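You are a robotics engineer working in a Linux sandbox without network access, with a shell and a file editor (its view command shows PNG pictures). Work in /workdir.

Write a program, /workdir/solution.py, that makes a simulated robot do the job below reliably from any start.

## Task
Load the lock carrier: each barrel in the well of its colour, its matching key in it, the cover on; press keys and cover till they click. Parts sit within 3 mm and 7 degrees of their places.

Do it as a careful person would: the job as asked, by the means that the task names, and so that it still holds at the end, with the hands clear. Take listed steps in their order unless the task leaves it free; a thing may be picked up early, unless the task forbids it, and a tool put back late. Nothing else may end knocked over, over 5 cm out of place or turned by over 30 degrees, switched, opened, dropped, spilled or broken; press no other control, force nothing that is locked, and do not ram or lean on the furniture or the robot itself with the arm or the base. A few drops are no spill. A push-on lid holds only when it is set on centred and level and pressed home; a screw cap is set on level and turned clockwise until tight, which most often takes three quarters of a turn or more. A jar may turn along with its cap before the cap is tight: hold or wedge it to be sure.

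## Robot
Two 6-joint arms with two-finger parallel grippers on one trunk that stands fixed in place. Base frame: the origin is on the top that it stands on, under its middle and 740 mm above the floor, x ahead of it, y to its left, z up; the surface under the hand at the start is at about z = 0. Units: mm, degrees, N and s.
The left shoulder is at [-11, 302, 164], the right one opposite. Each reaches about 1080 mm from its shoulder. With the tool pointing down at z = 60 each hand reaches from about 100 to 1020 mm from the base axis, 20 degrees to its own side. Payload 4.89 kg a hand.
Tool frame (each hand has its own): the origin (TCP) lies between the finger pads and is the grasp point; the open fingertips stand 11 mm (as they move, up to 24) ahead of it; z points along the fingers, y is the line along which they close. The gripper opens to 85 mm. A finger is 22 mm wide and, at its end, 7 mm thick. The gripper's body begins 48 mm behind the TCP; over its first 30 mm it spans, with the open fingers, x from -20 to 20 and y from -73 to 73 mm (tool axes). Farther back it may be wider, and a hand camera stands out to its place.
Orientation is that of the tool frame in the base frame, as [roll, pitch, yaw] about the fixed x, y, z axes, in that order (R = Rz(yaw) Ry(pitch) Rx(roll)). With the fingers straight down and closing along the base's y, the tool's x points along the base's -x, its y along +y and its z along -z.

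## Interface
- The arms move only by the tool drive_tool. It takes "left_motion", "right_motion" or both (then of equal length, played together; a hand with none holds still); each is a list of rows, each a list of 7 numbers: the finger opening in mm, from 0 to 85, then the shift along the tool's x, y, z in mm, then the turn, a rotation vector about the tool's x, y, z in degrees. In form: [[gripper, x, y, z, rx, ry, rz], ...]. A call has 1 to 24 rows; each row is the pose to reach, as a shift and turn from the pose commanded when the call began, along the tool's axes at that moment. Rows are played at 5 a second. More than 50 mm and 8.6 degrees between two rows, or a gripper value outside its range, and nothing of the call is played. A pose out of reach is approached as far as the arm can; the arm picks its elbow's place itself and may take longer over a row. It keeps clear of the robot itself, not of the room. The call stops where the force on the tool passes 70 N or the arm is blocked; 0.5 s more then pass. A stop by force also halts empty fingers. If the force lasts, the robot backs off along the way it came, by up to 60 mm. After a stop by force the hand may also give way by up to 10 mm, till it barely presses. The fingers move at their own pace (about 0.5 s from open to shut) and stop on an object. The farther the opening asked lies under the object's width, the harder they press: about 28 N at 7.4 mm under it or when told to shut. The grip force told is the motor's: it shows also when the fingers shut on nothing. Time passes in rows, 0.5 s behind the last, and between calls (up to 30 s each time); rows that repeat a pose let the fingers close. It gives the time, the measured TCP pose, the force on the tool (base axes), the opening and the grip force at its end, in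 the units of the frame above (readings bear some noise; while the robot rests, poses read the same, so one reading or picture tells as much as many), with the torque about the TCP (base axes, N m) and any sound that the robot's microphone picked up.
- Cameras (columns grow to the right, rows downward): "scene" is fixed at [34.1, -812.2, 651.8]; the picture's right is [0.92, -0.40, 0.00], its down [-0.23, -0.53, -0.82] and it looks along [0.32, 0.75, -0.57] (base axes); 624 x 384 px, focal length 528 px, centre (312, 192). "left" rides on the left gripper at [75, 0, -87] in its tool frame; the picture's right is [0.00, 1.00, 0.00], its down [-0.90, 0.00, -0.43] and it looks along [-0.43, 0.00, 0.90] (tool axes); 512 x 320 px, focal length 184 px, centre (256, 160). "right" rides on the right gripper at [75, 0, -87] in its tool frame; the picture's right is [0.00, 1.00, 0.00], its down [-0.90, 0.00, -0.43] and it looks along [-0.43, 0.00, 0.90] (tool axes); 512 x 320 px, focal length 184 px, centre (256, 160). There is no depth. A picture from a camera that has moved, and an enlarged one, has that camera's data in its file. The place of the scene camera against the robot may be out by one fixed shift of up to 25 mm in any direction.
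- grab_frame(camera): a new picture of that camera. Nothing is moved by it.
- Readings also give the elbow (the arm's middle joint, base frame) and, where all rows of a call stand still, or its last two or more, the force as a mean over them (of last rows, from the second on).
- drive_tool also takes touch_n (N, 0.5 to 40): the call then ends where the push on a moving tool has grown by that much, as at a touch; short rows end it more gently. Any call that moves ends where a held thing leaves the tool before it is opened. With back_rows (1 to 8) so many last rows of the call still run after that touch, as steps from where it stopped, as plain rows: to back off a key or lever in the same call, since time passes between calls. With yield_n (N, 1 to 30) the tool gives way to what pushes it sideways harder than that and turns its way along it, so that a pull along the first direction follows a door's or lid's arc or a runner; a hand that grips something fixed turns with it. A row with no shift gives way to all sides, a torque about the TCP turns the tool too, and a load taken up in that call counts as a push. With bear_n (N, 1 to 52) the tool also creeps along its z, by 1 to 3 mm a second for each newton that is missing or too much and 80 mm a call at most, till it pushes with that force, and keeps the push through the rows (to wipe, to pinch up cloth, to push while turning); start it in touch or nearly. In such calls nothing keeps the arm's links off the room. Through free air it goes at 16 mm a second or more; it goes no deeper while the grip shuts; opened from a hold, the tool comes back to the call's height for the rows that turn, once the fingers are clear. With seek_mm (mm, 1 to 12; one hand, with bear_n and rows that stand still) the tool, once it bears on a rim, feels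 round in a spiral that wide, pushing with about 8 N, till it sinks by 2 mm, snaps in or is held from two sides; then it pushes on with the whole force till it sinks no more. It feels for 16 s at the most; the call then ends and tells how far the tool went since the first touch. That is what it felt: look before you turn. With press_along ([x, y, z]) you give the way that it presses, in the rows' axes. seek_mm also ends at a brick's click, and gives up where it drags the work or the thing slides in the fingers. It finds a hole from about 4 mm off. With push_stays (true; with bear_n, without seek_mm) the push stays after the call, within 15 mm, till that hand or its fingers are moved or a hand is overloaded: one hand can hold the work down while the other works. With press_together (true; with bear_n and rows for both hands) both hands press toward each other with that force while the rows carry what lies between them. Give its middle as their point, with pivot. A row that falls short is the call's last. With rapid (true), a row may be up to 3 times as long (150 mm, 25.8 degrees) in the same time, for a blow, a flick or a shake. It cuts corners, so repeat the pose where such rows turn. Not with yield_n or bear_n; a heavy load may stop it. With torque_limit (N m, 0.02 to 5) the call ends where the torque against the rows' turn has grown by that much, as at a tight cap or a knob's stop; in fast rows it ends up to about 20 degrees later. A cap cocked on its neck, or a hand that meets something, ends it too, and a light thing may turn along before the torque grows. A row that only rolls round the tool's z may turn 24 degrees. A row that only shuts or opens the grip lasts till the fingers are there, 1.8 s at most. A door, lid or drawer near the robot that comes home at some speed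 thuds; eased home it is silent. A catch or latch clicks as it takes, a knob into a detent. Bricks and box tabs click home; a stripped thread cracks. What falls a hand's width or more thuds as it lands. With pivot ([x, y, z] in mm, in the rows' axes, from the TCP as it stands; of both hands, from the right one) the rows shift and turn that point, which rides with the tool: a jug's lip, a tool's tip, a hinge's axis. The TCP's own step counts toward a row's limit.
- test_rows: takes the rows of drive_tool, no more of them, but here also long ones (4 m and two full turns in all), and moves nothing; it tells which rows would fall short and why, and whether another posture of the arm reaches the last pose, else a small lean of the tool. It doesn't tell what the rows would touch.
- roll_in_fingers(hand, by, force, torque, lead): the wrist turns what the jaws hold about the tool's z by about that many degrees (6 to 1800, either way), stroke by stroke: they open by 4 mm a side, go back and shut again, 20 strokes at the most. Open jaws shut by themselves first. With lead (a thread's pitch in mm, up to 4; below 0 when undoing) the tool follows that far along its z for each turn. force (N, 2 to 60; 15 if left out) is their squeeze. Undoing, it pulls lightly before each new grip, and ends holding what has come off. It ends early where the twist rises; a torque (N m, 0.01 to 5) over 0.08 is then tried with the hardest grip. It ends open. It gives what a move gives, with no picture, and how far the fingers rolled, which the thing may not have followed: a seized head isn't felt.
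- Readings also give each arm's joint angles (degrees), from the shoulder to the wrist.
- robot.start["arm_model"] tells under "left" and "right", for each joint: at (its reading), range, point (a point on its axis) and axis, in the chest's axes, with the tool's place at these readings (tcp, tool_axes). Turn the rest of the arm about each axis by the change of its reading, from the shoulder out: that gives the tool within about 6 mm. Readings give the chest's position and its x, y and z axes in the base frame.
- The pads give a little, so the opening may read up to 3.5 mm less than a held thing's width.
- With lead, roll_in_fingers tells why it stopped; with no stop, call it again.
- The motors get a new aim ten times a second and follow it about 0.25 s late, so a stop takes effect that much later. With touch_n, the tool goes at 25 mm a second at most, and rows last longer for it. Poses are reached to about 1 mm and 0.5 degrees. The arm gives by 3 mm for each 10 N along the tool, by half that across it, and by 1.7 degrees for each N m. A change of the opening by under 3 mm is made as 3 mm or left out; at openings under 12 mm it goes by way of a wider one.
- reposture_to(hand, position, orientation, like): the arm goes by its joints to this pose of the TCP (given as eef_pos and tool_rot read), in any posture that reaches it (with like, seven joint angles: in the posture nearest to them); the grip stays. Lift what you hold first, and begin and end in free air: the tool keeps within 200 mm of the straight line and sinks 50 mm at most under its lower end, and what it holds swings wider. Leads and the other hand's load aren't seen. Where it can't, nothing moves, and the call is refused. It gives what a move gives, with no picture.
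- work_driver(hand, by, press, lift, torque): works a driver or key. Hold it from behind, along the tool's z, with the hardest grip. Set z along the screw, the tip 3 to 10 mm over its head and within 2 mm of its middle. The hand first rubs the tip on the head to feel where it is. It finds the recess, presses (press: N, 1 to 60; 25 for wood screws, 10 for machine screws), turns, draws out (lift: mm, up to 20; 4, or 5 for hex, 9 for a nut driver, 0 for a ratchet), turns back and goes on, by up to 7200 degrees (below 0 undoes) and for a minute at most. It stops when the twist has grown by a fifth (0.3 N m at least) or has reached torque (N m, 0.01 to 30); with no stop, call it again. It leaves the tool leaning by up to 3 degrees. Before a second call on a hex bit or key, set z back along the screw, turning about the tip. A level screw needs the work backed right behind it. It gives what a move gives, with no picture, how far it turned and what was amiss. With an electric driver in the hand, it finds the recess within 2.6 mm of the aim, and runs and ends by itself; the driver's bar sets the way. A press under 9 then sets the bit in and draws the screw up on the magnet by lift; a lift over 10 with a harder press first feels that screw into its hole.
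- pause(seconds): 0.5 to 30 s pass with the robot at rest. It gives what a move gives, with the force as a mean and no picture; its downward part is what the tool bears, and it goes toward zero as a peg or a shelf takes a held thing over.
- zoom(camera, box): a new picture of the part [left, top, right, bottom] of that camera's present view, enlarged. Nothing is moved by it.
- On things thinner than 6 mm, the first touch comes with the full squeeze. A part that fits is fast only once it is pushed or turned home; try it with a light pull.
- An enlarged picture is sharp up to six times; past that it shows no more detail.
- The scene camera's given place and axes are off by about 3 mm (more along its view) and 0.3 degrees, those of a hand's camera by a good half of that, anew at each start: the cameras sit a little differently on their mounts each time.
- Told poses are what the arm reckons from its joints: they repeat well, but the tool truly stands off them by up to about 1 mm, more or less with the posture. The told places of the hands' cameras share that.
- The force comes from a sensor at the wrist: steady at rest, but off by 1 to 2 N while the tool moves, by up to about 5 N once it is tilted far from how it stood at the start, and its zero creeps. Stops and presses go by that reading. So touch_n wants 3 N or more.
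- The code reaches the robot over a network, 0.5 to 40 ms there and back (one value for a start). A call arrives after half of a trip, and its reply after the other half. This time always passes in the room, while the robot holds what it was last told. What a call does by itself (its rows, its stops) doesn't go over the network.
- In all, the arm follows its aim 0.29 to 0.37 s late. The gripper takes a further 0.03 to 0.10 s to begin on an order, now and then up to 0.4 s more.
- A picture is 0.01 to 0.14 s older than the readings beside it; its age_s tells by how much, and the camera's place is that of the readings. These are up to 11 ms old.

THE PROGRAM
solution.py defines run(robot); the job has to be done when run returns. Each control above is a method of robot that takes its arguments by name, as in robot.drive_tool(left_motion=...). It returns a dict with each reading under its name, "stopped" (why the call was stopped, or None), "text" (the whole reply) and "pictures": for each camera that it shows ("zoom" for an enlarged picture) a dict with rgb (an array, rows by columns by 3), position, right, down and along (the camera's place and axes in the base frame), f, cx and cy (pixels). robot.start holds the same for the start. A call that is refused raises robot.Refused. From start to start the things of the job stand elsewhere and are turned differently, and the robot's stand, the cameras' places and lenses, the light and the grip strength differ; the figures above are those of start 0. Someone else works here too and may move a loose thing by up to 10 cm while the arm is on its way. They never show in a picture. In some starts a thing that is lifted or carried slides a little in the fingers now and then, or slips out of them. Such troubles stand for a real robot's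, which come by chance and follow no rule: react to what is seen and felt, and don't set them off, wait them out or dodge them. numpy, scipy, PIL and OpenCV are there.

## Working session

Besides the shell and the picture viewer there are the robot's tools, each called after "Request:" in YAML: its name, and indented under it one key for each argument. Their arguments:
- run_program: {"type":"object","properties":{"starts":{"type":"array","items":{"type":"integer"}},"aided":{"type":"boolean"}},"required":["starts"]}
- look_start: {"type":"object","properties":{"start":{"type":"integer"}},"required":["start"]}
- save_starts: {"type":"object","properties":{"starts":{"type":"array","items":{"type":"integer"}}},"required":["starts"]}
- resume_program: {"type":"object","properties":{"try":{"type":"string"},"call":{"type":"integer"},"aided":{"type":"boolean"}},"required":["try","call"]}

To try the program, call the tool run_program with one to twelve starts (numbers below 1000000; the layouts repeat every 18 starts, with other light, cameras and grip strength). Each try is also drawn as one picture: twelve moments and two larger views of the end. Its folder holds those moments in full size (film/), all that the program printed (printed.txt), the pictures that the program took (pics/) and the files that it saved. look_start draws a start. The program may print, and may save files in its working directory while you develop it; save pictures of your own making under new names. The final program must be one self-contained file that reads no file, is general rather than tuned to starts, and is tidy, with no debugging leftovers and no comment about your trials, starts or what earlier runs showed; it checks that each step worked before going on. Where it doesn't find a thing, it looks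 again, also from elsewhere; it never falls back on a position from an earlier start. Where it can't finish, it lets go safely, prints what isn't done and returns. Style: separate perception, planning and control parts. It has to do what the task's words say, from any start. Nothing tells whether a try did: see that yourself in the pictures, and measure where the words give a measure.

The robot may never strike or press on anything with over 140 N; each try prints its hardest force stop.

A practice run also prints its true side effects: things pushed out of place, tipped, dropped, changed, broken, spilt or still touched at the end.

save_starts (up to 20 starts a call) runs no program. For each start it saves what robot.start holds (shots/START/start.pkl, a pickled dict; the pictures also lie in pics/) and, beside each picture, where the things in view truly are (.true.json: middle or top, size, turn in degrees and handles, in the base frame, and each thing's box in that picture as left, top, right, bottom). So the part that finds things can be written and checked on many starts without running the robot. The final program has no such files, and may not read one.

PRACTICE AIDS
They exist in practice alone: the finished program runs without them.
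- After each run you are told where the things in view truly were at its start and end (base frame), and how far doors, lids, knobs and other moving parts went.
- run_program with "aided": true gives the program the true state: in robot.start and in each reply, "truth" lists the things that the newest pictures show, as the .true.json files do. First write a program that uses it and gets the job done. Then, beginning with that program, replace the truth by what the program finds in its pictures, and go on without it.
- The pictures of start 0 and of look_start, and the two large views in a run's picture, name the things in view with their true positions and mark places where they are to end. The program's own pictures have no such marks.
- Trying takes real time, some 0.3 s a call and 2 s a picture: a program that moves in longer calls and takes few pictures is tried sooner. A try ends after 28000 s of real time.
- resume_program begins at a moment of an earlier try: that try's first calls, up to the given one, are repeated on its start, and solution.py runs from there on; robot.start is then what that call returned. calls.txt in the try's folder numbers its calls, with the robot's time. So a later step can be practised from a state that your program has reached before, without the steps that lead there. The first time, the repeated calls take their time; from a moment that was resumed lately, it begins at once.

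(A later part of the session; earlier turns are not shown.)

Request:
run_program:
  starts: [133,140,137,134,135,129,142,143]
  aided: true

```text
start 133: the program ran to its end; ended at 783 s after 494 calls; force stops 0; side effects: none; picture: runs/024_start133/film.png
truly, at the start (base frame, mm): lock carrier middle [289.0, -143.0, 17.0], turned 169.0 degrees; red lock barrel middle [200.0, 58.0, 30.0], turned 128.0 degrees; blue lock barrel middle [459.0, 27.0, 7.0], turned 71.0 degrees; green lock barrel middle [270.0, 94.0, 30.0], turned -117.0 degrees; yellow lock barrel middle [364.0, -8.0, 21.0], turned 8.0 degrees; purple lock barrel middle [410.0, 99.0, 30.0], turned -1.0 degrees; white lock barrel middle [276.0, 15.0, 7.0], turned 7.0 degrees; red door key middle [383.0, -279.0, 32.0], turned -68.0 degrees; yellow door key middle [399.0, -320.0, 32.0], turned -68.0 degrees; clear carrier cover middle [328.0, 196.0, 37.0], turned -12.0 degrees; lock carrier leaflet middle [588.0, -170.0, 133.0], turned -91.0 degrees; comb binder lever middle [820.0, -630.0, 382.0], turned to -0.0 degrees (shut 0.0, open 72.0); staple strip middle [840.0, -21.0, 148.0], turned 90.0 degrees; staple strip middle [840.0, -1.0, 148.0], turned 90.0 degrees; binding comb middle [809.0, -200.0, 150.0], turned 90.0 degrees; binding comb middle [836.0, -200.0, 150.0], turned 90.0 degrees
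truly, at the end (base frame, mm): lock carrier middle [289.0, -144.0, 17.0], turned 168.0 degrees; red lock barrel middle [378.0, -162.0, 37.0], turned 169.0 degrees; blue lock barrel middle [342.0, -155.0, 37.0], turned 169.0 degrees; green lock barrel middle [307.0, -148.0, 37.0], turned 168.0 degrees; yellow lock barrel middle [272.0, -140.0, 37.0], turned 168.0 degrees; purple lock barrel middle [237.0, -132.0, 37.0], turned 169.0 degrees; white lock barrel middle [201.0, -126.0, 37.0], turned 168.0 degrees; red door key middle [376.0, -170.0, 59.0], turned -12.0 degrees; blue door key middle [341.0, -162.0, 59.0], turned -11.0 degrees; green door key middle [305.0, -156.0, 59.0], turned -12.0 degrees; yellow door key middle [270.0, -148.0, 59.0], turned -12.0 degrees; purple door key middle [235.0, -140.0, 59.0], turned -11.0 degrees; white door key middle [200.0, -134.0, 59.0], turned -11.0 degrees; clear carrier cover middle [289.0, -144.0, 63.0], turned -12.0 degrees
truly, parts that move: comb binder lever turns from 0 (shut) to 72 (open) degrees: -0 at the start, -0 to -0 on the way, -0 at the end
The carrier is loaded.
calls 494 cpu 206

start 140: the program ran to its end; ended at 788 s after 518 calls; force stops 0; side effects: none; picture: runs/024_start140/film.png
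truly, at the start (base frame, mm): lock carrier middle [277.0, -119.0, 17.0], turned -134.0 degrees; red lock barrel middle [436.0, -13.0, 21.0], turned 55.0 degrees; green lock barrel middle [242.0, 65.0, 30.0], turned -135.0 degrees; yellow lock barrel middle [345.0, 28.0, 21.0], turned -85.0 degrees; white lock barrel middle [424.0, 105.0, 30.0], turned -95.0 degrees; red door key middle [333.0, -340.0, 32.0], turned -102.0 degrees; blue door key middle [279.0, -328.0, 32.0], turned -102.0 degrees; green door key middle [214.0, -359.0, 32.0], turned -102.0 degrees; yellow door key middle [324.0, -383.0, 32.0], turned -102.0 degrees; purple door key middle [224.0, -316.0, 32.0], turned -102.0 degrees; white door key middle [269.0, -371.0, 32.0], turned -102.0 degrees; clear carrier cover middle [339.0, 228.0, 37.0], turned -163.0 degrees; lock carrier leaflet middle [584.0, 14.0, 133.0], turned -90.0 degrees; staple strip middle [840.0, -21.0, 148.0], turned 90.0 degrees; staple strip middle [840.0, -1.0, 148.0], turned 90.0 degrees; binding comb middle [809.0, -200.0, 150.0], turned 90.0 degrees
truly, at the end (base frame, mm): lock carrier middle [277.0, -119.0, 17.0], turned -134.0 degrees; red lock barrel middle [339.0, -54.0, 37.0], turned -134.0 degrees; blue lock barrel middle [314.0, -81.0, 37.0], turned -133.0 degrees; green lock barrel middle [290.0, -106.0, 37.0], turned -134.0 degrees; yellow lock barrel middle [265.0, -133.0, 37.0], turned -135.0 degrees; purple lock barrel middle [240.0, -159.0, 37.0], turned -134.0 degrees; white lock barrel middle [215.0, -185.0, 37.0], turned -134.0 degrees; red door key middle [345.0, -60.0, 59.0], turned -134.0 degrees; blue door key middle [320.0, -86.0, 59.0], turned -133.0 degrees; green door key middle [295.0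, -112.0, 59.0], turned -133.0 degrees; yellow door key middle [270.0, -138.0, 59.0], turned -133.0 degrees; purple door key middle [245.0, -164.0, 59.0], turned -134.0 degrees; white door key middle [221.0, -190.0, 59.0], turned -134.0 degrees; clear carrier cover middle [277.0, -119.0, 63.0], turned 46.0 degrees
blue barrel: the left arm finds no way
The carrier is loaded.
calls 518 cpu 209

start 137: the program ran to its end; ended at 761 s after 470 calls; force stops 0; side effects: none; picture: runs/024_start137/film.png
truly, at the start (base frame, mm): lock carrier middle [272.0, -95.0, 17.0], turned -29.0 degrees; red lock barrel middle [198.0, 158.0, 30.0], turned -159.0 degrees; blue lock barrel middle [282.0, 37.0, 21.0], turned -118.0 degrees; green lock barrel middle [154.0, 172.0, 30.0], turned -81.0 degrees; yellow lock barrel middle [363.0, 42.0, 21.0], turned -85.0 degrees; purple lock barrel middle [185.0, 110.0, 30.0], turned -98.0 degrees; white lock barrel middle [369.0, 206.0, 30.0], turned -38.0 degrees; clear carrier cover middle [168.0, 276.0, 37.0], turned -176.0 degrees; heavy stapler lever middle [761.0, 150.0, 370.0], turned to -0.0 degrees (shut 0.0, open 72.0); comb binder lever middle [770.0, -580.0, 382.0], turned to -0.0 degrees (shut 0.0, open 72.0); comb binder middle [889.0, -580.0, 201.0], turned 90.0 degrees; staple strip middle [790.0, 49.0, 148.0], turned 90.0 degrees; staple strip middle [790.0, 29.0, 148.0], turned 90.0 degrees; lock carrier leaflet middle [557.0, -91.0, 133.0], turned -87.0 degrees; heavy stapler middle [880.0, 150.0, 190.0], turned 90.0 degrees; seal press lever middle [765.0, 370.0, 335.0], turned to -0.0 degrees (shut 0.0, open 72.0)
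truly, at the end (base frame, mm): lock carrier middle [272.0, -95.0, 17.0], turned -29.0 degrees; red lock barrel middle [193.0, -52.0, 37.0], turned -28.0 degrees; blue lock barrel middle [224.0, -69.0, 37.0], turned -28.0 degrees; green lock barrel middle [256.0, -87.0, 37.0], turned -30.0 degrees; yellow lock barrel middle [287.0, -104.0, 37.0], turned -29.0 degrees; purple lock barrel middle [319.0, -122.0, 37.0], turned -29.0 degrees; white lock barrel middle [350.0, -139.0, 37.0], turned -29.0 degrees; green door key middle [260.0, -80.0, 59.0], turned -28.0 degrees; yellow door key middle [291.0, -97.0, 59.0], turned -29.0 degrees; purple door key middle [323.0, -115.0, 59.0], turned -29.0 degrees; white door key middle [354.0, -132.0, 59.0], turned -29.0 degrees; clear carrier cover middle [272.0, -95.0, 63.0], turned -29.0 degrees
truly, parts that move: heavy stapler lever turns from 0 (shut) to 72 (open) degrees: -0 at the start, -0 to -0 on the way, -0 at the end; comb binder lever turns from 0 (shut) to 72 (open) degrees: -0 at the start, -0 to -0 on the way, -0 at the end; seal press lever turns from 0 (shut) to 72 (open) degrees: -0 at the start, -0 to -0 on the way, -0 at the end
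cover: it met something on the way down
The carrier is loaded.
calls 470 cpu 215

start 134: the program ran to its end; ended at 784 s after 496 calls; force stops 0; side effects: none; picture: runs/024_start134/film.png
truly, at the start (base frame, mm): lock carrier middle [268.0, -16.0, 17.0], turned 26.0 degrees; red lock barrel middle [219.0, 272.0, 30.0], turned 116.0 degrees; blue lock barrel middle [280.0, 123.0, 21.0], turned 137.0 degrees; green lock barrel middle [265.0, 222.0, 30.0], turned 81.0 degrees; white lock barrel middle [378.0, 172.0, 30.0], turned 94.0 degrees; red door key middle [332.0, -168.0, 32.0], turned -81.0 degrees; blue door key middle [277.0, -177.0, 32.0], turned -81.0 degrees; green door key middle [229.0, -229.0, 32.0], turned -81.0 degrees; yellow door key middle [339.0, -211.0, 32.0], turned -81.0 degrees; purple door key middle [221.0, -186.0, 32.0], turned -81.0 degrees; white door key middle [284.0, -220.0, 32.0], turned -81.0 degrees; clear carrier cover middle [384.0, 321.0, 37.0], turned -178.0 degrees; heavy stapler lever middle [761.0, 200.0, 370.0], turned to -0.0 degrees (shut 0.0, open 72.0); staple strip middle [780.0, 200.0, 240.0], turned 90.0 degrees; binding comb middle [759.0, -100.0, 150.0], turned 90.0 degrees; lock carrier leaflet middle [513.0, -14.0, 133.0], turned -90.0 degrees
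truly, at the end (base frame, mm): lock carrier middle [268.0, -16.0, 17.0], turned 26.0 degrees; red lock barrel middle [187.0, -55.0, 37.0], turned 24.0 degrees; blue lock barrel middle [220.0, -40.0, 37.0], turned 26.0 degrees; green lock barrel middle [252.0, -24.0, 37.0], turned 27.0 degrees; yellow lock barrel middle [284.0, -8.0, 37.0], turned 28.0 degrees; purple lock barrel middle [316.0, 8.0, 37.0], turned 27.0 degrees; white lock barrel middle [349.0, 24.0, 37.0], turned 26.0 degrees; red door key middle [184.0, -48.0, 59.0], turned 26.0 degrees; blue door key middle [216.0, -32.0, 59.0], turned 26.0 degrees; green door key middle [248.0, -17.0, 59.0], turned 26.0 degrees; yellow door key middle [280.0, -1.0, 59.0], turned 26.0 degrees; purple door key middle [313.0, 15.0, 59.0], turned 26.0 degrees; white door key middle [345.0, 31.0, 59.0], turned 26.0 degrees; clear carrier cover middle [268.0, -16.0, 63.0], turned 26.0 degrees
truly, parts that move: heavy stapler lever turns from 0 (shut) to 72 (open) degrees: -0 at the start, -0 to -0 on the way, -0 at the end; seal press lever turns from 0 (shut) to 72 (open) degrees: -0 at the start, -0 to -0 on the way, -0 at the end
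red barrel: the left arm finds no way
yellow barrel: the right arm finds no way
The carrier is loaded.
calls 496 cpu 233

start 135: the program ran to its end; ended at 765 s after 492 calls; force stops 0; side effects: none; picture: runs/024_start135/film.png
truly, at the start (base frame, mm): lock carrier middle [233.0, -114.0, 17.0], turned 11.0 degrees; red lock barrel middle [180.0, 31.0, 7.0], turned -68.0 degrees; blue lock barrel middle [319.0, 142.0, 30.0], turned -179.0 degrees; green lock barrel middle [401.0, -7.0, 21.0], turned -166.0 degrees; yellow lock barrel middle [279.0, 26.0, 7.0], turned -28.0 degrees; purple lock barrel middle [278.0, 105.0, 30.0], turned 161.0 degrees; white lock barrel middle [404.0, 154.0, 30.0], turned -149.0 degrees; red door key middle [350.0, -316.0, 32.0], turned -120.0 degrees; blue door key middle [302.0, -288.0, 32.0], turned -120.0 degrees; green door key middle [231.0, -298.0, 32.0], turned -120.0 degrees; yellow door key middle [328.0, -354.0, 32.0], turned -120.0 degrees; purple door key middle [253.0, -260.0, 32.0], turned -120.0 degrees; white door key middle [280.0, -326.0, 32.0], turned -120.0 degrees; clear carrier cover middle [309.0, 234.0, 37.0], turned -9.0 degrees; lock carrier leaflet middle [583.0, -152.0, 133.0], turned -90.0 degrees; barrel board middle [322.0, 150.0, 5.0], turned -86.0 degrees
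truly, at the end (base frame, mm): lock carrier middle [233.0, -114.0, 17.0], turned 11.0 degrees; red lock barrel middle [145.0, -131.0, 37.0], turned 11.0 degrees; blue lock barrel middle [180.0, -123.0, 37.0], turned 11.0 degrees; green lock barrel middle [215.0, -118.0, 37.0], turned 10.0 degrees; yellow lock barrel middle [251.0, -111.0, 37.0], turned 10.0 degrees; purple lock barrel middle [286.0, -104.0, 37.0], turned 9.0 degrees; white lock barrel middle [322.0, -98.0, 37.0], turned 11.0 degrees; red door key middle [143.0, -123.0, 59.0], turned -170.0 degrees; blue door key middle [179.0, -115.0, 59.0], turned -174.0 degrees; green door key middle [214.0, -110.0, 59.0], turned -170.0 degrees; yellow door key middle [250.0, -103.0, 59.0], turned -170.0 degrees; purple door key middle [285.0, -97.0, 59.0], turned -169.0 degrees; white door key middle [320.0, -90.0, 59.0], turned -170.0 degrees; clear carrier cover middle [233.0, -114.0, 63.0], turned 10.0 degrees
truly, parts that move: heavy stapler lever turns from 0 (shut) to 72 (open) degrees: -0 at the start, -0 to -0 on the way, -0 at the end
blue key: it is no longer where it was
The carrier is loaded.
calls 492 cpu 200

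start 129: the program ran to its end; ended at 577 s after 278 calls; force stops 0; side effects: none; picture: runs/024_start129/film.png
truly, at the start (base frame, mm): lock carrier middle [233.0, -111.0, 17.0], turned -81.0 degrees; red lock barrel middle [406.0, -3.0, 21.0], turned 11.0 degrees; blue lock barrel middle [377.0, 134.0, 30.0], turned 109.0 degrees; green lock barrel middle [412.0, 66.0, 30.0], turned -56.0 degrees; yellow lock barrel middle [254.0, 136.0, 30.0], turned 16.0 degrees; purple lock barrel middle [309.0, 115.0, 30.0], turned 142.0 degrees; white lock barrel middle [333.0, 3.0, 21.0], turned -48.0 degrees; red door key middle [339.0, -305.0, 32.0], turned -79.0 degrees; blue door key middle [284.0, -316.0, 32.0], turned -79.0 degrees; green door key middle [237.0, -370.0, 32.0], turned -79.0 degrees; yellow door key middle [347.0, -349.0, 32.0], turned -79.0 degrees; purple door key middle [229.0, -327.0, 32.0], turned -79.0 degrees; white door key middle [292.0, -359.0, 32.0], turned -79.0 degrees; clear carrier cover middle [193.0, 215.0, 37.0], turned -14.0 degrees; lock carrier leaflet middle [591.0, -87.0, 133.0], turned -87.0 degrees; key board middle [288.0, -338.0, 15.0], turned -79.0 degrees
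truly, at the end (base frame, mm): lock carrier middle [233.0, -111.0, 17.0], turned -81.0 degrees; red lock barrel middle [219.0, -23.0, 37.0], turned -81.0 degrees; blue lock barrel middle [224.0, -57.0, 37.0], turned -80.0 degrees; green lock barrel middle [231.0, -93.0, 37.0], turned -80.0 degrees; yellow lock barrel middle [236.0, -129.0, 37.0], turned -81.0 degrees; purple lock barrel middle [242.0, -165.0, 37.0], turned -81.0 degrees; white lock barrel middle [484.0, 123.0, 15.0], turned -14.0 degrees; red door key middle [339.0, -305.0, 32.0], turned -79.0 degrees; blue door key middle [284.0, -316.0, 32.0], turned -79.0 degrees; green door key middle [237.0, -370.0, 32.0], turned -79.0 degrees; yellow door key middle [347.0, -349.0, 32.0], turned -79.0 degrees; purple door key middle [229.0, -327.0, 32.0], turned -79.0 degrees; white door key middle [292.0, -359.0, 32.0], turned -79.0 degrees; clear carrier cover middle [193.0, 215.0, 37.0], turned -14.0 degrees
truly, parts that move: heavy stapler lever turns from 0 (shut) to 72 (open) degrees: -0 at the start, -0 to -0 on the way, -0 at the end
green barrel: the left arm stopped in row 5 (left hand): the held thing left the tool; the commanded pose is now the measured one
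white barrel: the left arm stopped in row 5 (left hand): the held thing left the tool; the commanded pose is now the measured one
white barrel: no hand can take it where it is
white barrel: no hand can take it where it is
white barrel: no hand can take it where it is
white barrel: no hand can take it where it is
Giving up: a barrel could not be put in its place
Not done: white barrel, red key, blue key, green key, yellow key, purple key, white key, cover
calls 278 cpu 497

start 142: the program ran to its end; ended at 831 s after 525 calls; force stops 1, the hardest at 78 N; side effects: none; picture: runs/024_start142/film.png
truly, at the start (base frame, mm): lock carrier middle [246.0, -102.0, 17.0], turned 136.0 degrees; red lock barrel middle [294.0, 110.0, 30.0], turned -100.0 degrees; blue lock barrel middle [386.0, 17.0, 7.0], turned -40.0 degrees; green lock barrel middle [394.0, 82.0, 30.0], turned -63.0 degrees; yellow lock barrel middle [272.0, 153.0, 30.0], turned 87.0 degrees; purple lock barrel middle [174.0, 142.0, 7.0], turned -90.0 degrees; white lock barrel middle [221.0, 75.0, 30.0], turned -147.0 degrees; red door key middle [333.0, -291.0, 32.0], turned -64.0 degrees; blue door key middle [282.0, -315.0, 32.0], turned -64.0 degrees; green door key middle [251.0, -379.0, 32.0], turned -64.0 degrees; yellow door key middle [352.0, -331.0, 32.0], turned -64.0 degrees; purple door key middle [232.0, -340.0, 32.0], turned -64.0 degrees; white door key middle [301.0, -355.0, 32.0], turned -64.0 degrees; clear carrier cover middle [304.0, 216.0, 37.0], turned 6.0 degrees; lock carrier leaflet middle [576.0, -196.0, 133.0], turned -90.0 degrees; key board middle [292.0, -335.0, 15.0], turned -64.0 degrees
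truly, at the end (base frame, mm): lock carrier middle [246.0, -102.0, 17.0], turned 136.0 degrees; red lock barrel middle [312.0, -164.0, 37.0], turned 137.0 degrees; blue lock barrel middle [285.0, -139.0, 37.0], turned 136.0 degrees; green lock barrel middle [259.0, -115.0, 37.0], turned 137.0 degrees; yellow lock barrel middle [233.0, -89.0, 37.0], turned 137.0 degrees; purple lock barrel middle [208.0, -65.0, 37.0], turned 137.0 degrees; red door key middle [306.0, -170.0, 59.0], turned -44.0 degrees; blue door key middle [280.0, -145.0, 59.0], turned -44.0 degrees; green door key middle [254.0, -120.0, 59.0], turned -44.0 degrees; yellow door key middle [228.0, -95.0, 59.0], turned -44.0 degrees; clear carrier cover middle [246.0, -102.0, 63.0], turned -43.0 degrees
purple barrel: the left arm finds no way
purple barrel: the left arm stopped in row 5 (left hand): the held thing left the tool; the commanded pose is now the measured one
white barrel: the left arm stopped in row 5 (left hand): the held thing left the tool; the commanded pose is now the measured one
cover: the left arm stopped in row 4 (left hand): the force on the tool passed its limit at 78 N (the readings are from after the stop); the commanded pose is now the measured one
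The carrier is loaded.
calls 525 cpu 255

start 143: the program ran to its end; ended at 745 s after 472 calls; force stops 0; side effects: none; picture: runs/024_start143/film.png
truly, at the start (base frame, mm): lock carrier middle [247.0, -103.0, 17.0], turned 5.0 degrees; red lock barrel middle [244.0, 146.0, 30.0], turned -8.0 degrees; blue lock barrel middle [435.0, 80.0, 30.0], turned -57.0 degrees; green lock barrel middle [327.0, -5.0, 21.0], turned -110.0 degrees; yellow lock barrel middle [159.0, 182.0, 7.0], turned -51.0 degrees; purple lock barrel middle [231.0, 18.0, 7.0], turned 20.0 degrees; white lock barrel middle [362.0, 62.0, 30.0], turned -150.0 degrees; red door key middle [362.0, -324.0, 32.0], turned -103.0 degrees; blue door key middle [307.0, -312.0, 32.0], turned -103.0 degrees; green door key middle [243.0, -343.0, 32.0], turned -103.0 degrees; yellow door key middle [352.0, -367.0, 32.0], turned -103.0 degrees; purple door key middle [253.0, -300.0, 32.0], turned -103.0 degrees; white door key middle [298.0, -355.0, 32.0], turned -103.0 degrees; clear carrier cover middle [407.0, 212.0, 37.0], turned 175.0 degrees; heavy stapler lever middle [811.0, 100.0, 370.0], turned to -0.0 degrees (shut 0.0, open 72.0); staple strip middle [830.0, 100.0, 240.0], turned 90.0 degrees
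truly, at the end (base frame, mm): lock carrier middle [247.0, -103.0, 17.0], turned 5.0 degrees; red lock barrel middle [157.0, -111.0, 37.0], turned 6.0 degrees; blue lock barrel middle [193.0, -107.0, 37.0], turned 5.0 degrees; green lock barrel middle [228.0, -104.0, 37.0], turned 5.0 degrees; yellow lock barrel middle [264.0, -101.0, 37.0], turned 5.0 degrees; purple lock barrel middle [300.0, -98.0, 37.0], turned 5.0 degrees; white lock barrel middle [336.0, -95.0, 37.0], turned 5.0 degrees; red door key middle [156.0, -103.0, 59.0], turned -175.0 degrees; blue door key middle [192.0, -99.0, 59.0], turned -175.0 degrees; green door key middle [228.0, -96.0, 59.0], turned -175.0 degrees; yellow door key middle [263.0, -93.0, 59.0], turned -175.0 degrees; purple door key middle [299.0, -90.0, 59.0], turned -175.0 degrees; white door key middle [335.0, -87.0, 59.0], turned -175.0 degrees; clear carrier cover middle [247.0, -103.0, 63.0], turned 5.0 degrees
truly, parts that move: heavy stapler lever turns from 0 (shut) to 72 (open) degrees: -0 at the start, -0 to -0 on the way, -0 at the end
yellow barrel: the left arm stopped in row 16 (left hand): the held thing left the tool; the commanded pose is now the measured one
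The carrier is loaded.
calls 472 cpu 182
```

```bash
cd /workdir; grep -n -E "TROUBLE|plan |SLID|test_rows|STOPPED|heard|weak|GONE" runs/024_start129/log.txt | tail -40; tail -40 runs/024_start129/log.txt
```

```text
19:[35 t54]   weak white key 0.44 [127.0, 206.0, 35.0]
35:[47 t65] plan red barrel left cost 2.9 w 17 home True tilt-in-thing 0 goal [219.0, -23.0, 16.0] tool lean 0 cpu 1.8
38:[51 t102] plan red barrel left cost 0.9 w 17 home True tilt-in-thing 0 goal [219.0, -23.0, 16.0] tool lean 0 cpu 1.8
52:[72 t131] plan blue barrel left cost 6.3 w 33 home True tilt-in-thing 0 goal [224.0, -58.0, 16.0] tool lean 0 cpu 1.8
55:[76 t137] plan blue barrel left cost 4.4 w 33 home True tilt-in-thing 0 goal [224.0, -58.0, 16.0] tool lean 0 cpu 1.9
58:[87 t157]   held blue barrel 0.62 SLID [-0.6, 0.1, 5.5, -0.0, -0.5, -0.3]
62:[91 t162]   held blue barrel 0.70 SLID [-0.5, 0.1, 5.5, 0.0, -0.4, 0.2]
69:[98 t171] plan green barrel left cost 5.1 w 33 home True tilt-in-thing 0 goal [231.0, -93.0, 16.0] tool lean 0 cpu 1.6
72:[102 t175] plan green barrel left cost 3.5 w 33 home True tilt-in-thing 0 goal [231.0, -93.0, 16.0] tool lean 0 cpu 1.6
75:[109 t186]   STOPPED stopped in row 5 (left hand): the held thing left the tool; the commanded pose is now the measured one
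76:[109 t186] TROUBLE the left arm stopped in row 5 (left hand): the held thing left the tool; the commanded pose is now the measured one
80:[115 t189] plan green barrel left cost 5.3 w 33 home False tilt-in-thing 90 goal [401.0, -22.0, 7.0] tool lean 0 cpu 12.7
83:[119 t208] plan green barrel left cost 3.4 w 33 home False tilt-in-thing 90 goal [401.0, -23.0, 7.0] tool lean 0 cpu 12.7
95:[137 t247] plan green barrel left cost 13.3 w 33 home False tilt-in-thing 60 goal [390.0, 90.0, 9.0] tool lean 60 cpu 3.5
100:[142 t253] plan green barrel left cost 11.7 w 33 home False tilt-in-thing 60 goal [390.0, 90.0, 9.0] tool lean 60 cpu 3.7
112:[161 t291] plan green barrel left cost 6.2 w 33 home True tilt-in-thing 0 goal [231.0, -93.0, 16.0] tool lean 0 cpu 1.9
117:[166 t296] plan green barrel left cost 4.3 w 33 home True tilt-in-thing 0 goal [231.0, -93.0, 16.0] tool lean 0 cpu 2.0
120:[177 t320]   held green barrel 0.82 SLID [-0.6, -0.1, 1.9, 0.2, -0.4, -0.2]
131:[188 t334] plan yellow barrel left cost 7.1 w 17 home True tilt-in-thing 0 goal [236.0, -129.0, 16.0] tool lean 0 cpu 0.8
134:[192 t337] plan yellow barrel left cost 5.8 w 17 home True tilt-in-thing 0 goal [236.0, -129.0, 16.0] tool lean 0 cpu 0.7
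148:[213 t366] plan purple barrel left cost 6.6 w 33 home True tilt-in-thing 0 goal [243.0, -165.0, 16.0] tool lean 0 cpu 1.5
151:[218 t374] plan purple barrel left cost 4.5 w 33 home True tilt-in-thing 0 goal [243.0, -165.0, 16.0] tool lean 0 cpu 1.5
165:[240 t405] plan white barrel left cost 6.1 w 33 home True tilt-in-thing 0 goal [248.0, -201.0, 16.0] tool lean 0 cpu 1.8
168:[245 t413] plan white barrel left cost 3.5 w 33 home True tilt-in-thing 0 goal [248.0, -201.0, 16.0] tool lean 0 cpu 1.8
171:[252 t425]   STOPPED stopped in row 5 (left hand): the held thing left the tool; the commanded pose is now the measured one
172:[252 t425] TROUBLE the left arm stopped in row 5 (left hand): the held thing left the tool; the commanded pose is now the measured one
176:[258 t428] plan white barrel None cpu 49.5
177:[258 t428] TROUBLE no hand can take it where it is
181:[264 t460] plan white barrel None cpu 44.1
182:[264 t460] plan white barrel None cpu 44.9
183:[264 t460] TROUBLE no hand can take it where it is
187:[270 t498] plan white barrel None cpu 44.4
188:[270 t498] plan white barrel None cpu 46.2
189:[270 t498] TROUBLE no hand can take it where it is
193:[276 t536] plan white barrel None cpu 44.8
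194:[276 t536] plan white barrel None cpu 44.9
195:[276 t536] TROUBLE no hand can take it where it is
196:[276 t536] TROUBLE a barrel could not be put in its place
[232 t396]   feel False off [0.4, 0.0, 0.1] rot [-0.0, 0.0, 0.1] f [-0.3, -0.1, -0.7] w 32.8 clicks 0
[233 t396]   held purple barrel 0.80  [0.2, 0.2, 0.2, 0.1, -0.0, -0.2]
[233 t396]       fit_held error [0.5, -0.5, -0.9] lean 0/0
[234 t396]   onward left cost 0.4 w 33 home True tilt-in-thing 0 goal [242.0, -165.0, 16.0] tool lean 0
[236 t400]   feel True off [0.0, 0.2, 5.6] rot [0.0, -0.0, 0.2] f [-0.1, -0.5, 0.5] w 32.8 clicks 0
[237 t401]   grip 40 w 39.5 moved [0.0, 0.0, 0.0] f [-0.1, -0.6, -0.1]
[240 t405]       fit_seated error [0.3, -0.6, -0.6] lean 0/0
[240 t405]   place purple barrel 0.86 [242.3, -165.6, 36.4] yaw -81 lean 0 seat [0.5, 0.3, -0.1, -0.0, 0.1, -0.2]
[240 t405] plan white barrel left cost 6.1 w 33 home True tilt-in-thing 0 goal [248.0, -201.0, 16.0] tool lean 0 cpu 1.8
[245 t413]       recognise error [0.8, -0.1, -0.5] lean 0/0
[245 t413]   place white barrel 0.81 [333.8, 2.9, 20.5] yaw -48 lean 0 seat -
[245 t413] plan white barrel left cost 3.5 w 33 home True tilt-in-thing 0 goal [248.0, -201.0, 16.0] tool lean 0 cpu 1.8
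[249 t420]   feel False off [0.0, 0.1, 0.1] rot [0.1, 0.0, 0.1] f [0.0, -0.4, 0.3] w 46.8 clicks 0
[250 t422]   grip 0 w 32.8 moved [0.0, -0.1, 0.1] f [-0.2, -0.3, 0.3]
[252 t425]   STOPPED stopped in row 5 (left hand): the held thing left the tool; the commanded pose is now the measured one
[252 t425] TROUBLE the left arm stopped in row 5 (left hand): the held thing left the tool; the commanded pose is now the measured one
[258 t428]       recognise error [1.0, -0.0, -0.6] lean 91/90
[258 t428]   place white barrel 0.72 [485.0, 123.0, 14.4] yaw -14 lean 91 seat -
[258 t428] visited (np.float64(333.6), np.float64(3.3), 0) board [297.3, 137.4, 4.5] yaw 90 lean 0 leaflet [498.0, -98.0] missing []
[258 t428] plan white barrel None cpu 49.5
[258 t428] TROUBLE no hand can take it where it is
[263 t460]       recognise error [1.3, -0.7, -0.5] lean 91/90
[263 t460]   place white barrel 0.69 [485.3, 122.3, 14.5] yaw -15 lean 91 seat -
[264 t460] visited (np.float64(480.13469519189016), np.float64(103.04180101115452), 0) board [297.3, 137.4, 4.5] yaw 90 lean 0 leaflet [498.0, -98.0] missing []
[264 t460] plan white barrel None cpu 44.1
[264 t460] plan white barrel None cpu 44.9
[264 t460] TROUBLE no hand can take it where it is
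[269 t498]       recognise error [1.1, -0.7, -0.6] lean 91/90
[269 t498]   place white barrel 0.66 [485.1, 122.3, 14.4] yaw -15 lean 91 seat -
[270 t498] visited (np.float64(480.2597048594277), np.float64(102.41828367136833), 0) board [297.3, 137.4, 4.5] yaw 90 lean 0 leaflet [498.0, -98.0] missing []
[270 t498] plan white barrel None cpu 44.4
[270 t498] plan white barrel None cpu 46.2
[270 t498] TROUBLE no hand can take it where it is
[275 t536]       recognise error [1.3, -0.4, -0.4] lean 91/90
[275 t536]   place white barrel 0.68 [485.3, 122.6, 14.6] yaw -15 lean 91 seat -
[276 t536] visited (np.float64(480.15086048041485), np.float64(102.44462097244474), 0) board [297.3, 137.4, 4.5] yaw 90 lean 0 leaflet [498.0, -98.0] missing []
[276 t536] plan white barrel None cpu 44.8
[276 t536] plan white barrel None cpu 44.9
[276 t536] TROUBLE no hand can take it where it is
[276 t536] TROUBLE a barrel could not be put in its place
```

View /workdir/runs/024_start129/film.png

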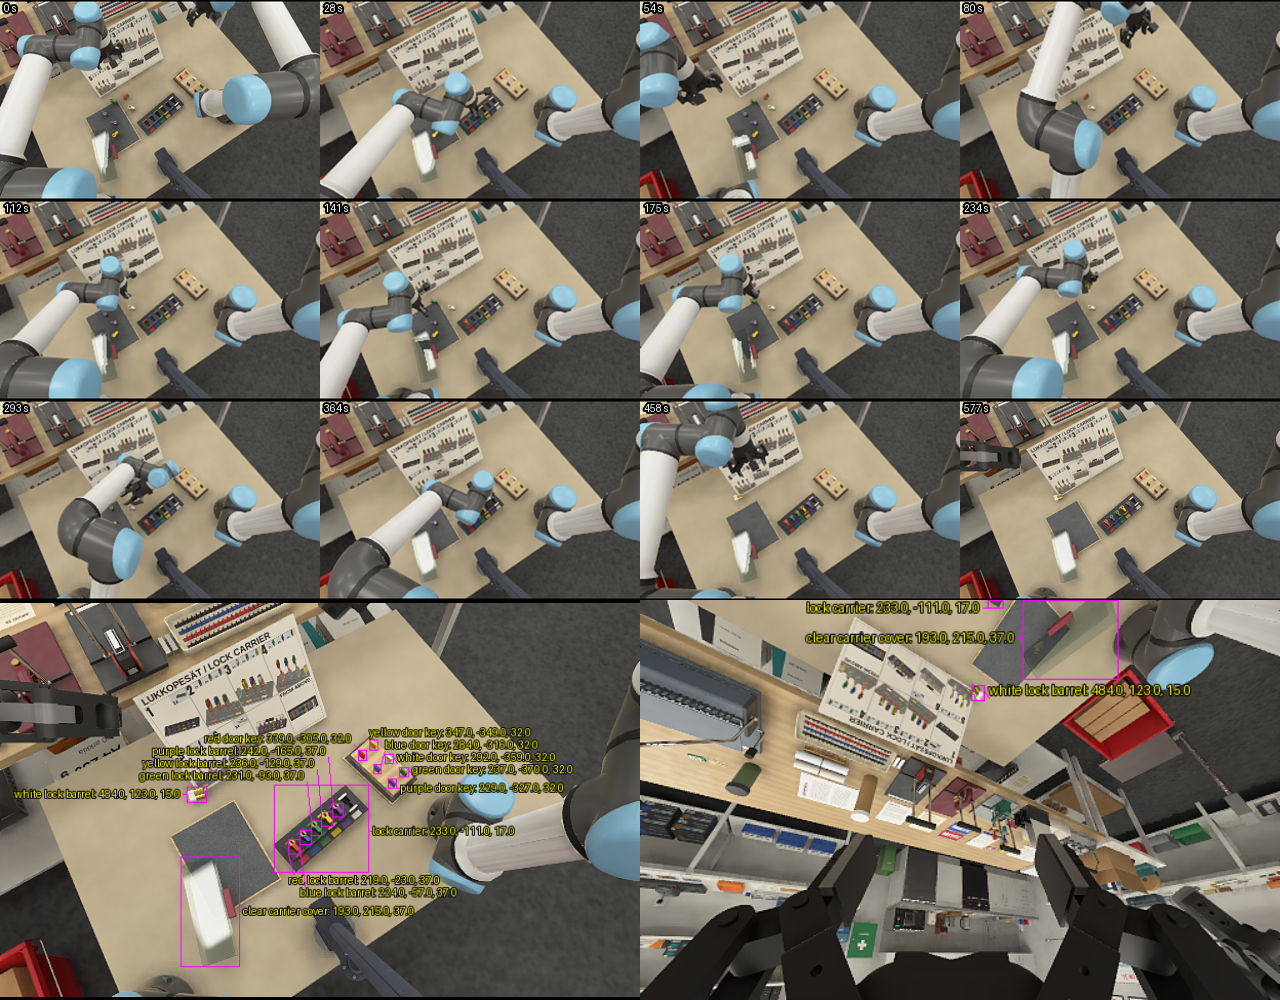

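```bash
cd /workdir; awk '/plan cover/{f=1} f' runs/024_start142/log.txt; echo ------; awk '/plan cover/{f=1} f' runs/024_start137/log.txt
```

```text
[469 t736] plan cover left cost 10.2 w 70 home False tilt-in-thing 45 goal [330.0, 300.0, 0.0] tool lean 45 cpu 5.0
[473 t744]       recognise error [0.1, 0.2, -0.1] lean 90/90
[473 t744]   place cover 0.71 [304.1, 216.2, 36.9] yaw 6 lean 90 seat -
[473 t744] plan cover left cost 8.4 w 70 home False tilt-in-thing 45 goal [330.0, 300.0, 0.0] tool lean 45 cpu 5.0
[477 t754]   feel False off [0.4, 0.2, -0.5] rot [0.1, -0.1, 0.1] f [0.1, -3.9, -1.9] w 84.4 clicks 6
[478 t756]   grip 0 w 70.0 moved [0.3, -0.2, -0.2] f [-0.5, -4.2, -1.0]
[483 t767]   STOPPED stopped in row 4 (left hand): the force on the tool passed its limit at 78 N (the readings are from after the stop); the commanded pose is now the mea
[483 t767] TROUBLE the left arm stopped in row 4 (left hand): the force on the tool passed its limit at 78 N (the readings are from after the stop); the commanded pose is now the measured one
[486 t776]   feel True off [1.4, -0.3, 114.8] rot [0.1, 0.3, 0.1] f [0.0, 1.9, 0.4] w 71.2 clicks 6
[487 t778]   grip 77 w 77.2 moved [0.0, 0.1, -0.1] f [0.1, 1.8, 2.3]
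[489 t781] plan cover left cost 2.2 w 14 home True tilt-in-thing 0 goal [247.0, -102.0, 16.0] tool lean 0 cpu 0.7
[493 t786]       recognise error [1.2, -0.0, -0.5] lean 0/0
[493 t786]   place cover 0.79 [339.2, 345.0, 46.5] yaw 153 lean 0 seat -
[494 t786]       recognise error [1.2, -0.0, -0.5] lean 0/0
[494 t786]   place cover 0.83 [339.2, 345.0, 46.5] yaw 153 lean 0 seat -
[494 t786] plan cover left cost 1.5 w 14 home True tilt-in-thing 0 goal [247.0, -102.0, 16.0] tool lean 0 cpu 0.7
[498 t789]       recognise error [0.8, 0.1, -0.5] lean 0/0
[498 t789]   place cover 0.76 [338.8, 345.1, 46.5] yaw 153 lean 0 seat -
[498 t789] plan cover left cost -0.1 w 14 home True tilt-in-thing 0 goal [247.0, -102.0, 16.0] tool lean 0 cpu 0.7
[502 t795]   feel False off [0.1, -0.4, -0.5] rot [-0.1, 0.0, 0.1] f [-0.7, -0.2, 1.1] w 28.1 clicks 6
[503 t796]   grip 0 w 14.0 moved [0.1, -0.3, -0.3] f [-1.0, -0.2, 1.3]
[508 t804]   held cover 0.61  [-0.1, -0.2, 0.0, -0.0, 0.1, 0.3]
[508 t804]       fit_held error [0.1, 0.2, -0.2] lean 0/0
[509 t804]   onward left cost 0.2 w 14 home True tilt-in-thing 0 goal [247.0, -102.0, 16.0] tool lean 0
[512 t812]   feel False off [-0.1, -0.1, -0.5] rot [0.1, 0.0, 0.0] f [-0.9, -0.7, -0.7] w 14.0 clicks 6
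[513 t812]   held cover 0.65  [-0.0, -0.3, -0.1, -0.1, 0.3, 0.4]
[513 t812]       fit_held error [-0.5, 0.6, 0.6] lean 0/0
[514 t812]   onward left cost 0.1 w 14 home True tilt-in-thing 0 goal [247.0, -102.0, 16.0] tool lean 0
[516 t816]   feel True off [-0.2, -0.4, 7.7] rot [0.1, 0.0, -0.1] f [-0.5, 0.2, -0.3] w 14.0 clicks 6
[517 t817]   press 14 {} moved [0.4, -0.2, -0.5] f [-2.1, 0.9, 11.4] clicks 6
[518 t819]   heard snap
[518 t819]   press 24 {} moved [-0.6, 0.1, -1.2] f [-5.3, 2.5, 22.0] clicks 7
[519 t821]   press 2 {} moved [-0.3, 0.0, -0.7] f [-2.1, -2.8, -0.1] clicks 7
[520 t822]   grip 21 w 21.6 moved [0.9, 0.7, -1.2] f [-0.3, -0.1, 0.5]
[523 t826]       fit_seated error [0.4, 0.3, -0.0] lean 0/0
[523 t826]   place cover 0.76 [246.4, -101.7, 63.0] yaw 137 lean 0 seat [0.2, 0.1, 0.5, -0.1, 0.2, 0.5]
------
[364 t521] plan cover right cost 11.1 w 70 home False tilt-in-thing 90 goal [217.0, 170.0, 37.0] tool lean 0 cpu 18.1
[377 t557]   calibrate 3 [0.65, 1.31, 1.57, -0.09, 0.09, 0.02] 0.13
[377 t557]   carrier [271.1, -94.8, 17.0] yaw -29 lean 0 [-0.9, 0.0, -0.2]
[381 t562]       recognise error [-1.1, -0.1, 0.0] lean 90/90
[381 t562]   place cover 0.67 [166.9, 275.9, 37.0] yaw -176 lean 90 seat -
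[381 t562] plan cover right cost 14.4 w 75 home False tilt-in-thing 90 goal [217.0, 170.0, 37.0] tool lean 0 cpu 18.8
[385 t586]       recognise error [-0.8, 0.2, -0.0] lean 90/90
[385 t586]   weak cover 0.40 [165.0, 313.0, 37.0]
[385 t586]   place cover 0.40 [167.2, 276.2, 37.0] yaw -176 lean 90 seat -
[385 t586] plan cover right cost 12.4 w 75 home False tilt-in-thing 90 goal [217.0, 170.0, 37.0] tool lean 0 cpu 18.9
[389 t612]   feel False off [-0.2, 0.0, -0.2] rot [0.1, -0.2, 0.0] f [-0.1, 0.3, 0.0] w 85.2 clicks 0
[390 t614]   grip 0 w 74.7 moved [0.1, -0.2, 0.6] f [0.2, -0.1, 0.6]
[395 t620]   held cover 0.08  [-0.0, 0.0, 0.1, -0.1, 0.0, 0.4]
[395 t620]   onward right cost 0.1 w 75 home False tilt-in-thing 90 goal [217.0, 170.0, 37.0] tool lean 0
[398 t628]   feel True off [-0.2, 0.2, 26.5] rot [-0.0, 0.0, -0.0] f [0.4, 0.3, -1.4] w 74.7 clicks 0
[399 t630] TROUBLE it met something on the way down
[403 t640]   feel True off [-0.3, -0.5, 117.9] rot [0.0, 0.0, 0.0] f [-0.1, 0.3, -1.9] w 74.7 clicks 0
[404 t641]   grip 82 w 82.8 moved [0.1, 0.0, -0.1] f [0.2, 0.4, 0.2]
[406 t645] plan cover left cost 14.2 w 70 home True tilt-in-thing 15 goal [271.0, -95.0, 16.0] tool lean 15 cpu 1.0
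[413 t658]   GONE cover [1290.0, 0.0, 0.0]
[414 t658]       recognise error [0.7, 0.1, -0.0] lean 90/90
[414 t658]   place cover 0.65 [284.7, 201.1, 37.0] yaw 152 lean 90 seat -
[415 t658]       recognise error [0.6, 0.1, -0.0] lean 90/90
[415 t658]   place cover 0.64 [284.6, 201.1, 37.0] yaw 151 lean 90 seat -
[415 t658] plan cover left cost 9.8 w 70 home False tilt-in-thing 45 goal [270.0, 210.0, 9.0] tool lean 45 cpu 4.3
[419 t671]       recognise error [0.9, 0.2, -0.0] lean 90/90
[419 t671]   place cover 0.72 [284.9, 201.2, 37.0] yaw 152 lean 90 seat -
[419 t671] plan cover left cost 8.2 w 70 home False tilt-in-thing 45 goal [270.0, 210.0, 9.0] tool lean 45 cpu 4.4
[423 t680]   feel False off [-0.4, -0.2, -0.3] rot [-0.0, 0.1, 0.1] f [1.3, 1.4, -3.1] w 84.0 clicks 6
[424 t682]   grip 0 w 69.9 moved [-0.0, 0.4, -0.1] f [1.5, 1.2, -2.2]
[429 t691]   held cover 0.31  [0.7, 0.2, 0.7, 0.0, -0.2, 0.2]
[429 t691]       fit_held error [1.7, -0.5, 0.7] lean 0/0
[429 t691]   onward left cost 2.4 w 70 home False tilt-in-thing 45 goal [270.0, 210.0, 9.0] tool lean 45
[431 t696]   feel False off [0.2, -0.5, -0.8] rot [0.1, -0.3, 0.0] f [2.0, -3.2, -1.5] w 69.9 clicks 6
[432 t696]   held cover 0.79  [0.7, 0.8, 0.9, -0.1, -0.3, 0.2]
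[432 t696]       fit_held error [0.6, 0.4, -0.3] lean 0/0
[432 t696]   onward left cost 2.3 w 70 home False tilt-in-thing 45 goal [270.0, 210.0, 9.0] tool lean 45
[434 t700]   feel True off [-0.2, 0.1, 6.0] rot [0.0, 0.0, -0.1] f [1.9, -3.1, 0.8] w 69.9 clicks 6
[435 t702]   grip 77 w 77.1 moved [0.0, 0.0, 0.0] f [1.7, -2.6, 1.2]
[437 t705] plan cover left cost 2.0 w 14 home True tilt-in-thing 0 goal [271.0, -95.0, 16.0] tool lean 0 cpu 0.8
[441 t710]       recognise error [3.1, -0.2, 1.1] lean 4/0
[441 t710]   place cover 0.49 [272.1, 209.8, 57.1] yaw -60 lean 4 seat -
[442 t710]       recognise error [-0.1, -0.2, -0.5] lean 0/0
[442 t710]   place cover 0.54 [268.9, 209.8, 55.5] yaw -59 lean 0 seat -
[442 t710] plan cover left cost 0.3 w 14 home True tilt-in-thing 0 goal [271.0, -95.0, 16.0] tool lean 0 cpu 0.8
[446 t721]   feel False off [-0.4, 0.2, 0.2] rot [-0.2, -0.0, -0.2] f [0.2, -0.7, 0.6] w 27.9 clicks 6
[447 t723]   grip 0 w 14.1 moved [-0.2, 0.1, -0.1] f [0.1, 0.0, 0.2]
[453 t733]   held cover 0.58  [0.2, 1.0, -0.1, 0.1, -0.4, -0.4]
[453 t733]       fit_held error [0.9, -0.2, 0.2] lean 0/0
[454 t733]   carrier [272.1, -95.2, 17.0] yaw -29 lean 0 [1.1, 0.1, -0.0]
[454 t733]   onward left cost 0.3 w 14 home True tilt-in-thing 0 goal [272.0, -95.0, 16.0] tool lean 0
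[457 t741]   feel False off [-0.1, 0.0, -0.3] rot [-0.1, 0.1, -0.0] f [0.2, -0.8, -1.5] w 14.1 clicks 6
[458 t741]   held cover 0.55  [0.2, 0.9, -0.2, 0.1, -0.3, -0.4]
[458 t741]       fit_held error [0.4, -0.2, 0.2] lean 0/1
[459 t741]   onward left cost 0.2 w 14 home True tilt-in-thing 0 goal [272.0, -95.0, 16.0] tool lean 0
[461 t746]   feel True off [0.6, -0.5, 7.9] rot [-0.0, -0.1, 0.1] f [1.8, -0.4, -1.4] w 14.1 clicks 6
[462 t747]   press 14 {} moved [0.0, 0.1, -0.8] f [1.9, 1.6, 11.8] clicks 6
[463 t749]   heard snap
[463 t749]   press 24 {} moved [0.5, 0.6, -1.6] f [0.4, 4.2, 21.3] clicks 7
[464 t751]   press 2 {} moved [0.0, 0.0, 0.0] f [3.9, -1.6, -0.6] clicks 7
[465 t753]   grip 21 w 21.3 moved [-1.1, 0.3, -0.9] f [0.7, -0.4, -0.2]
[468 t756]       fit_seated error [-0.0, 0.3, 0.9] lean 0/0
[468 t756]   place cover 0.68 [272.0, -94.7, 63.9] yaw -29 lean 0 seat [-0.1, 0.2, 1.4, -0.2, -0.1, -0.1]
```

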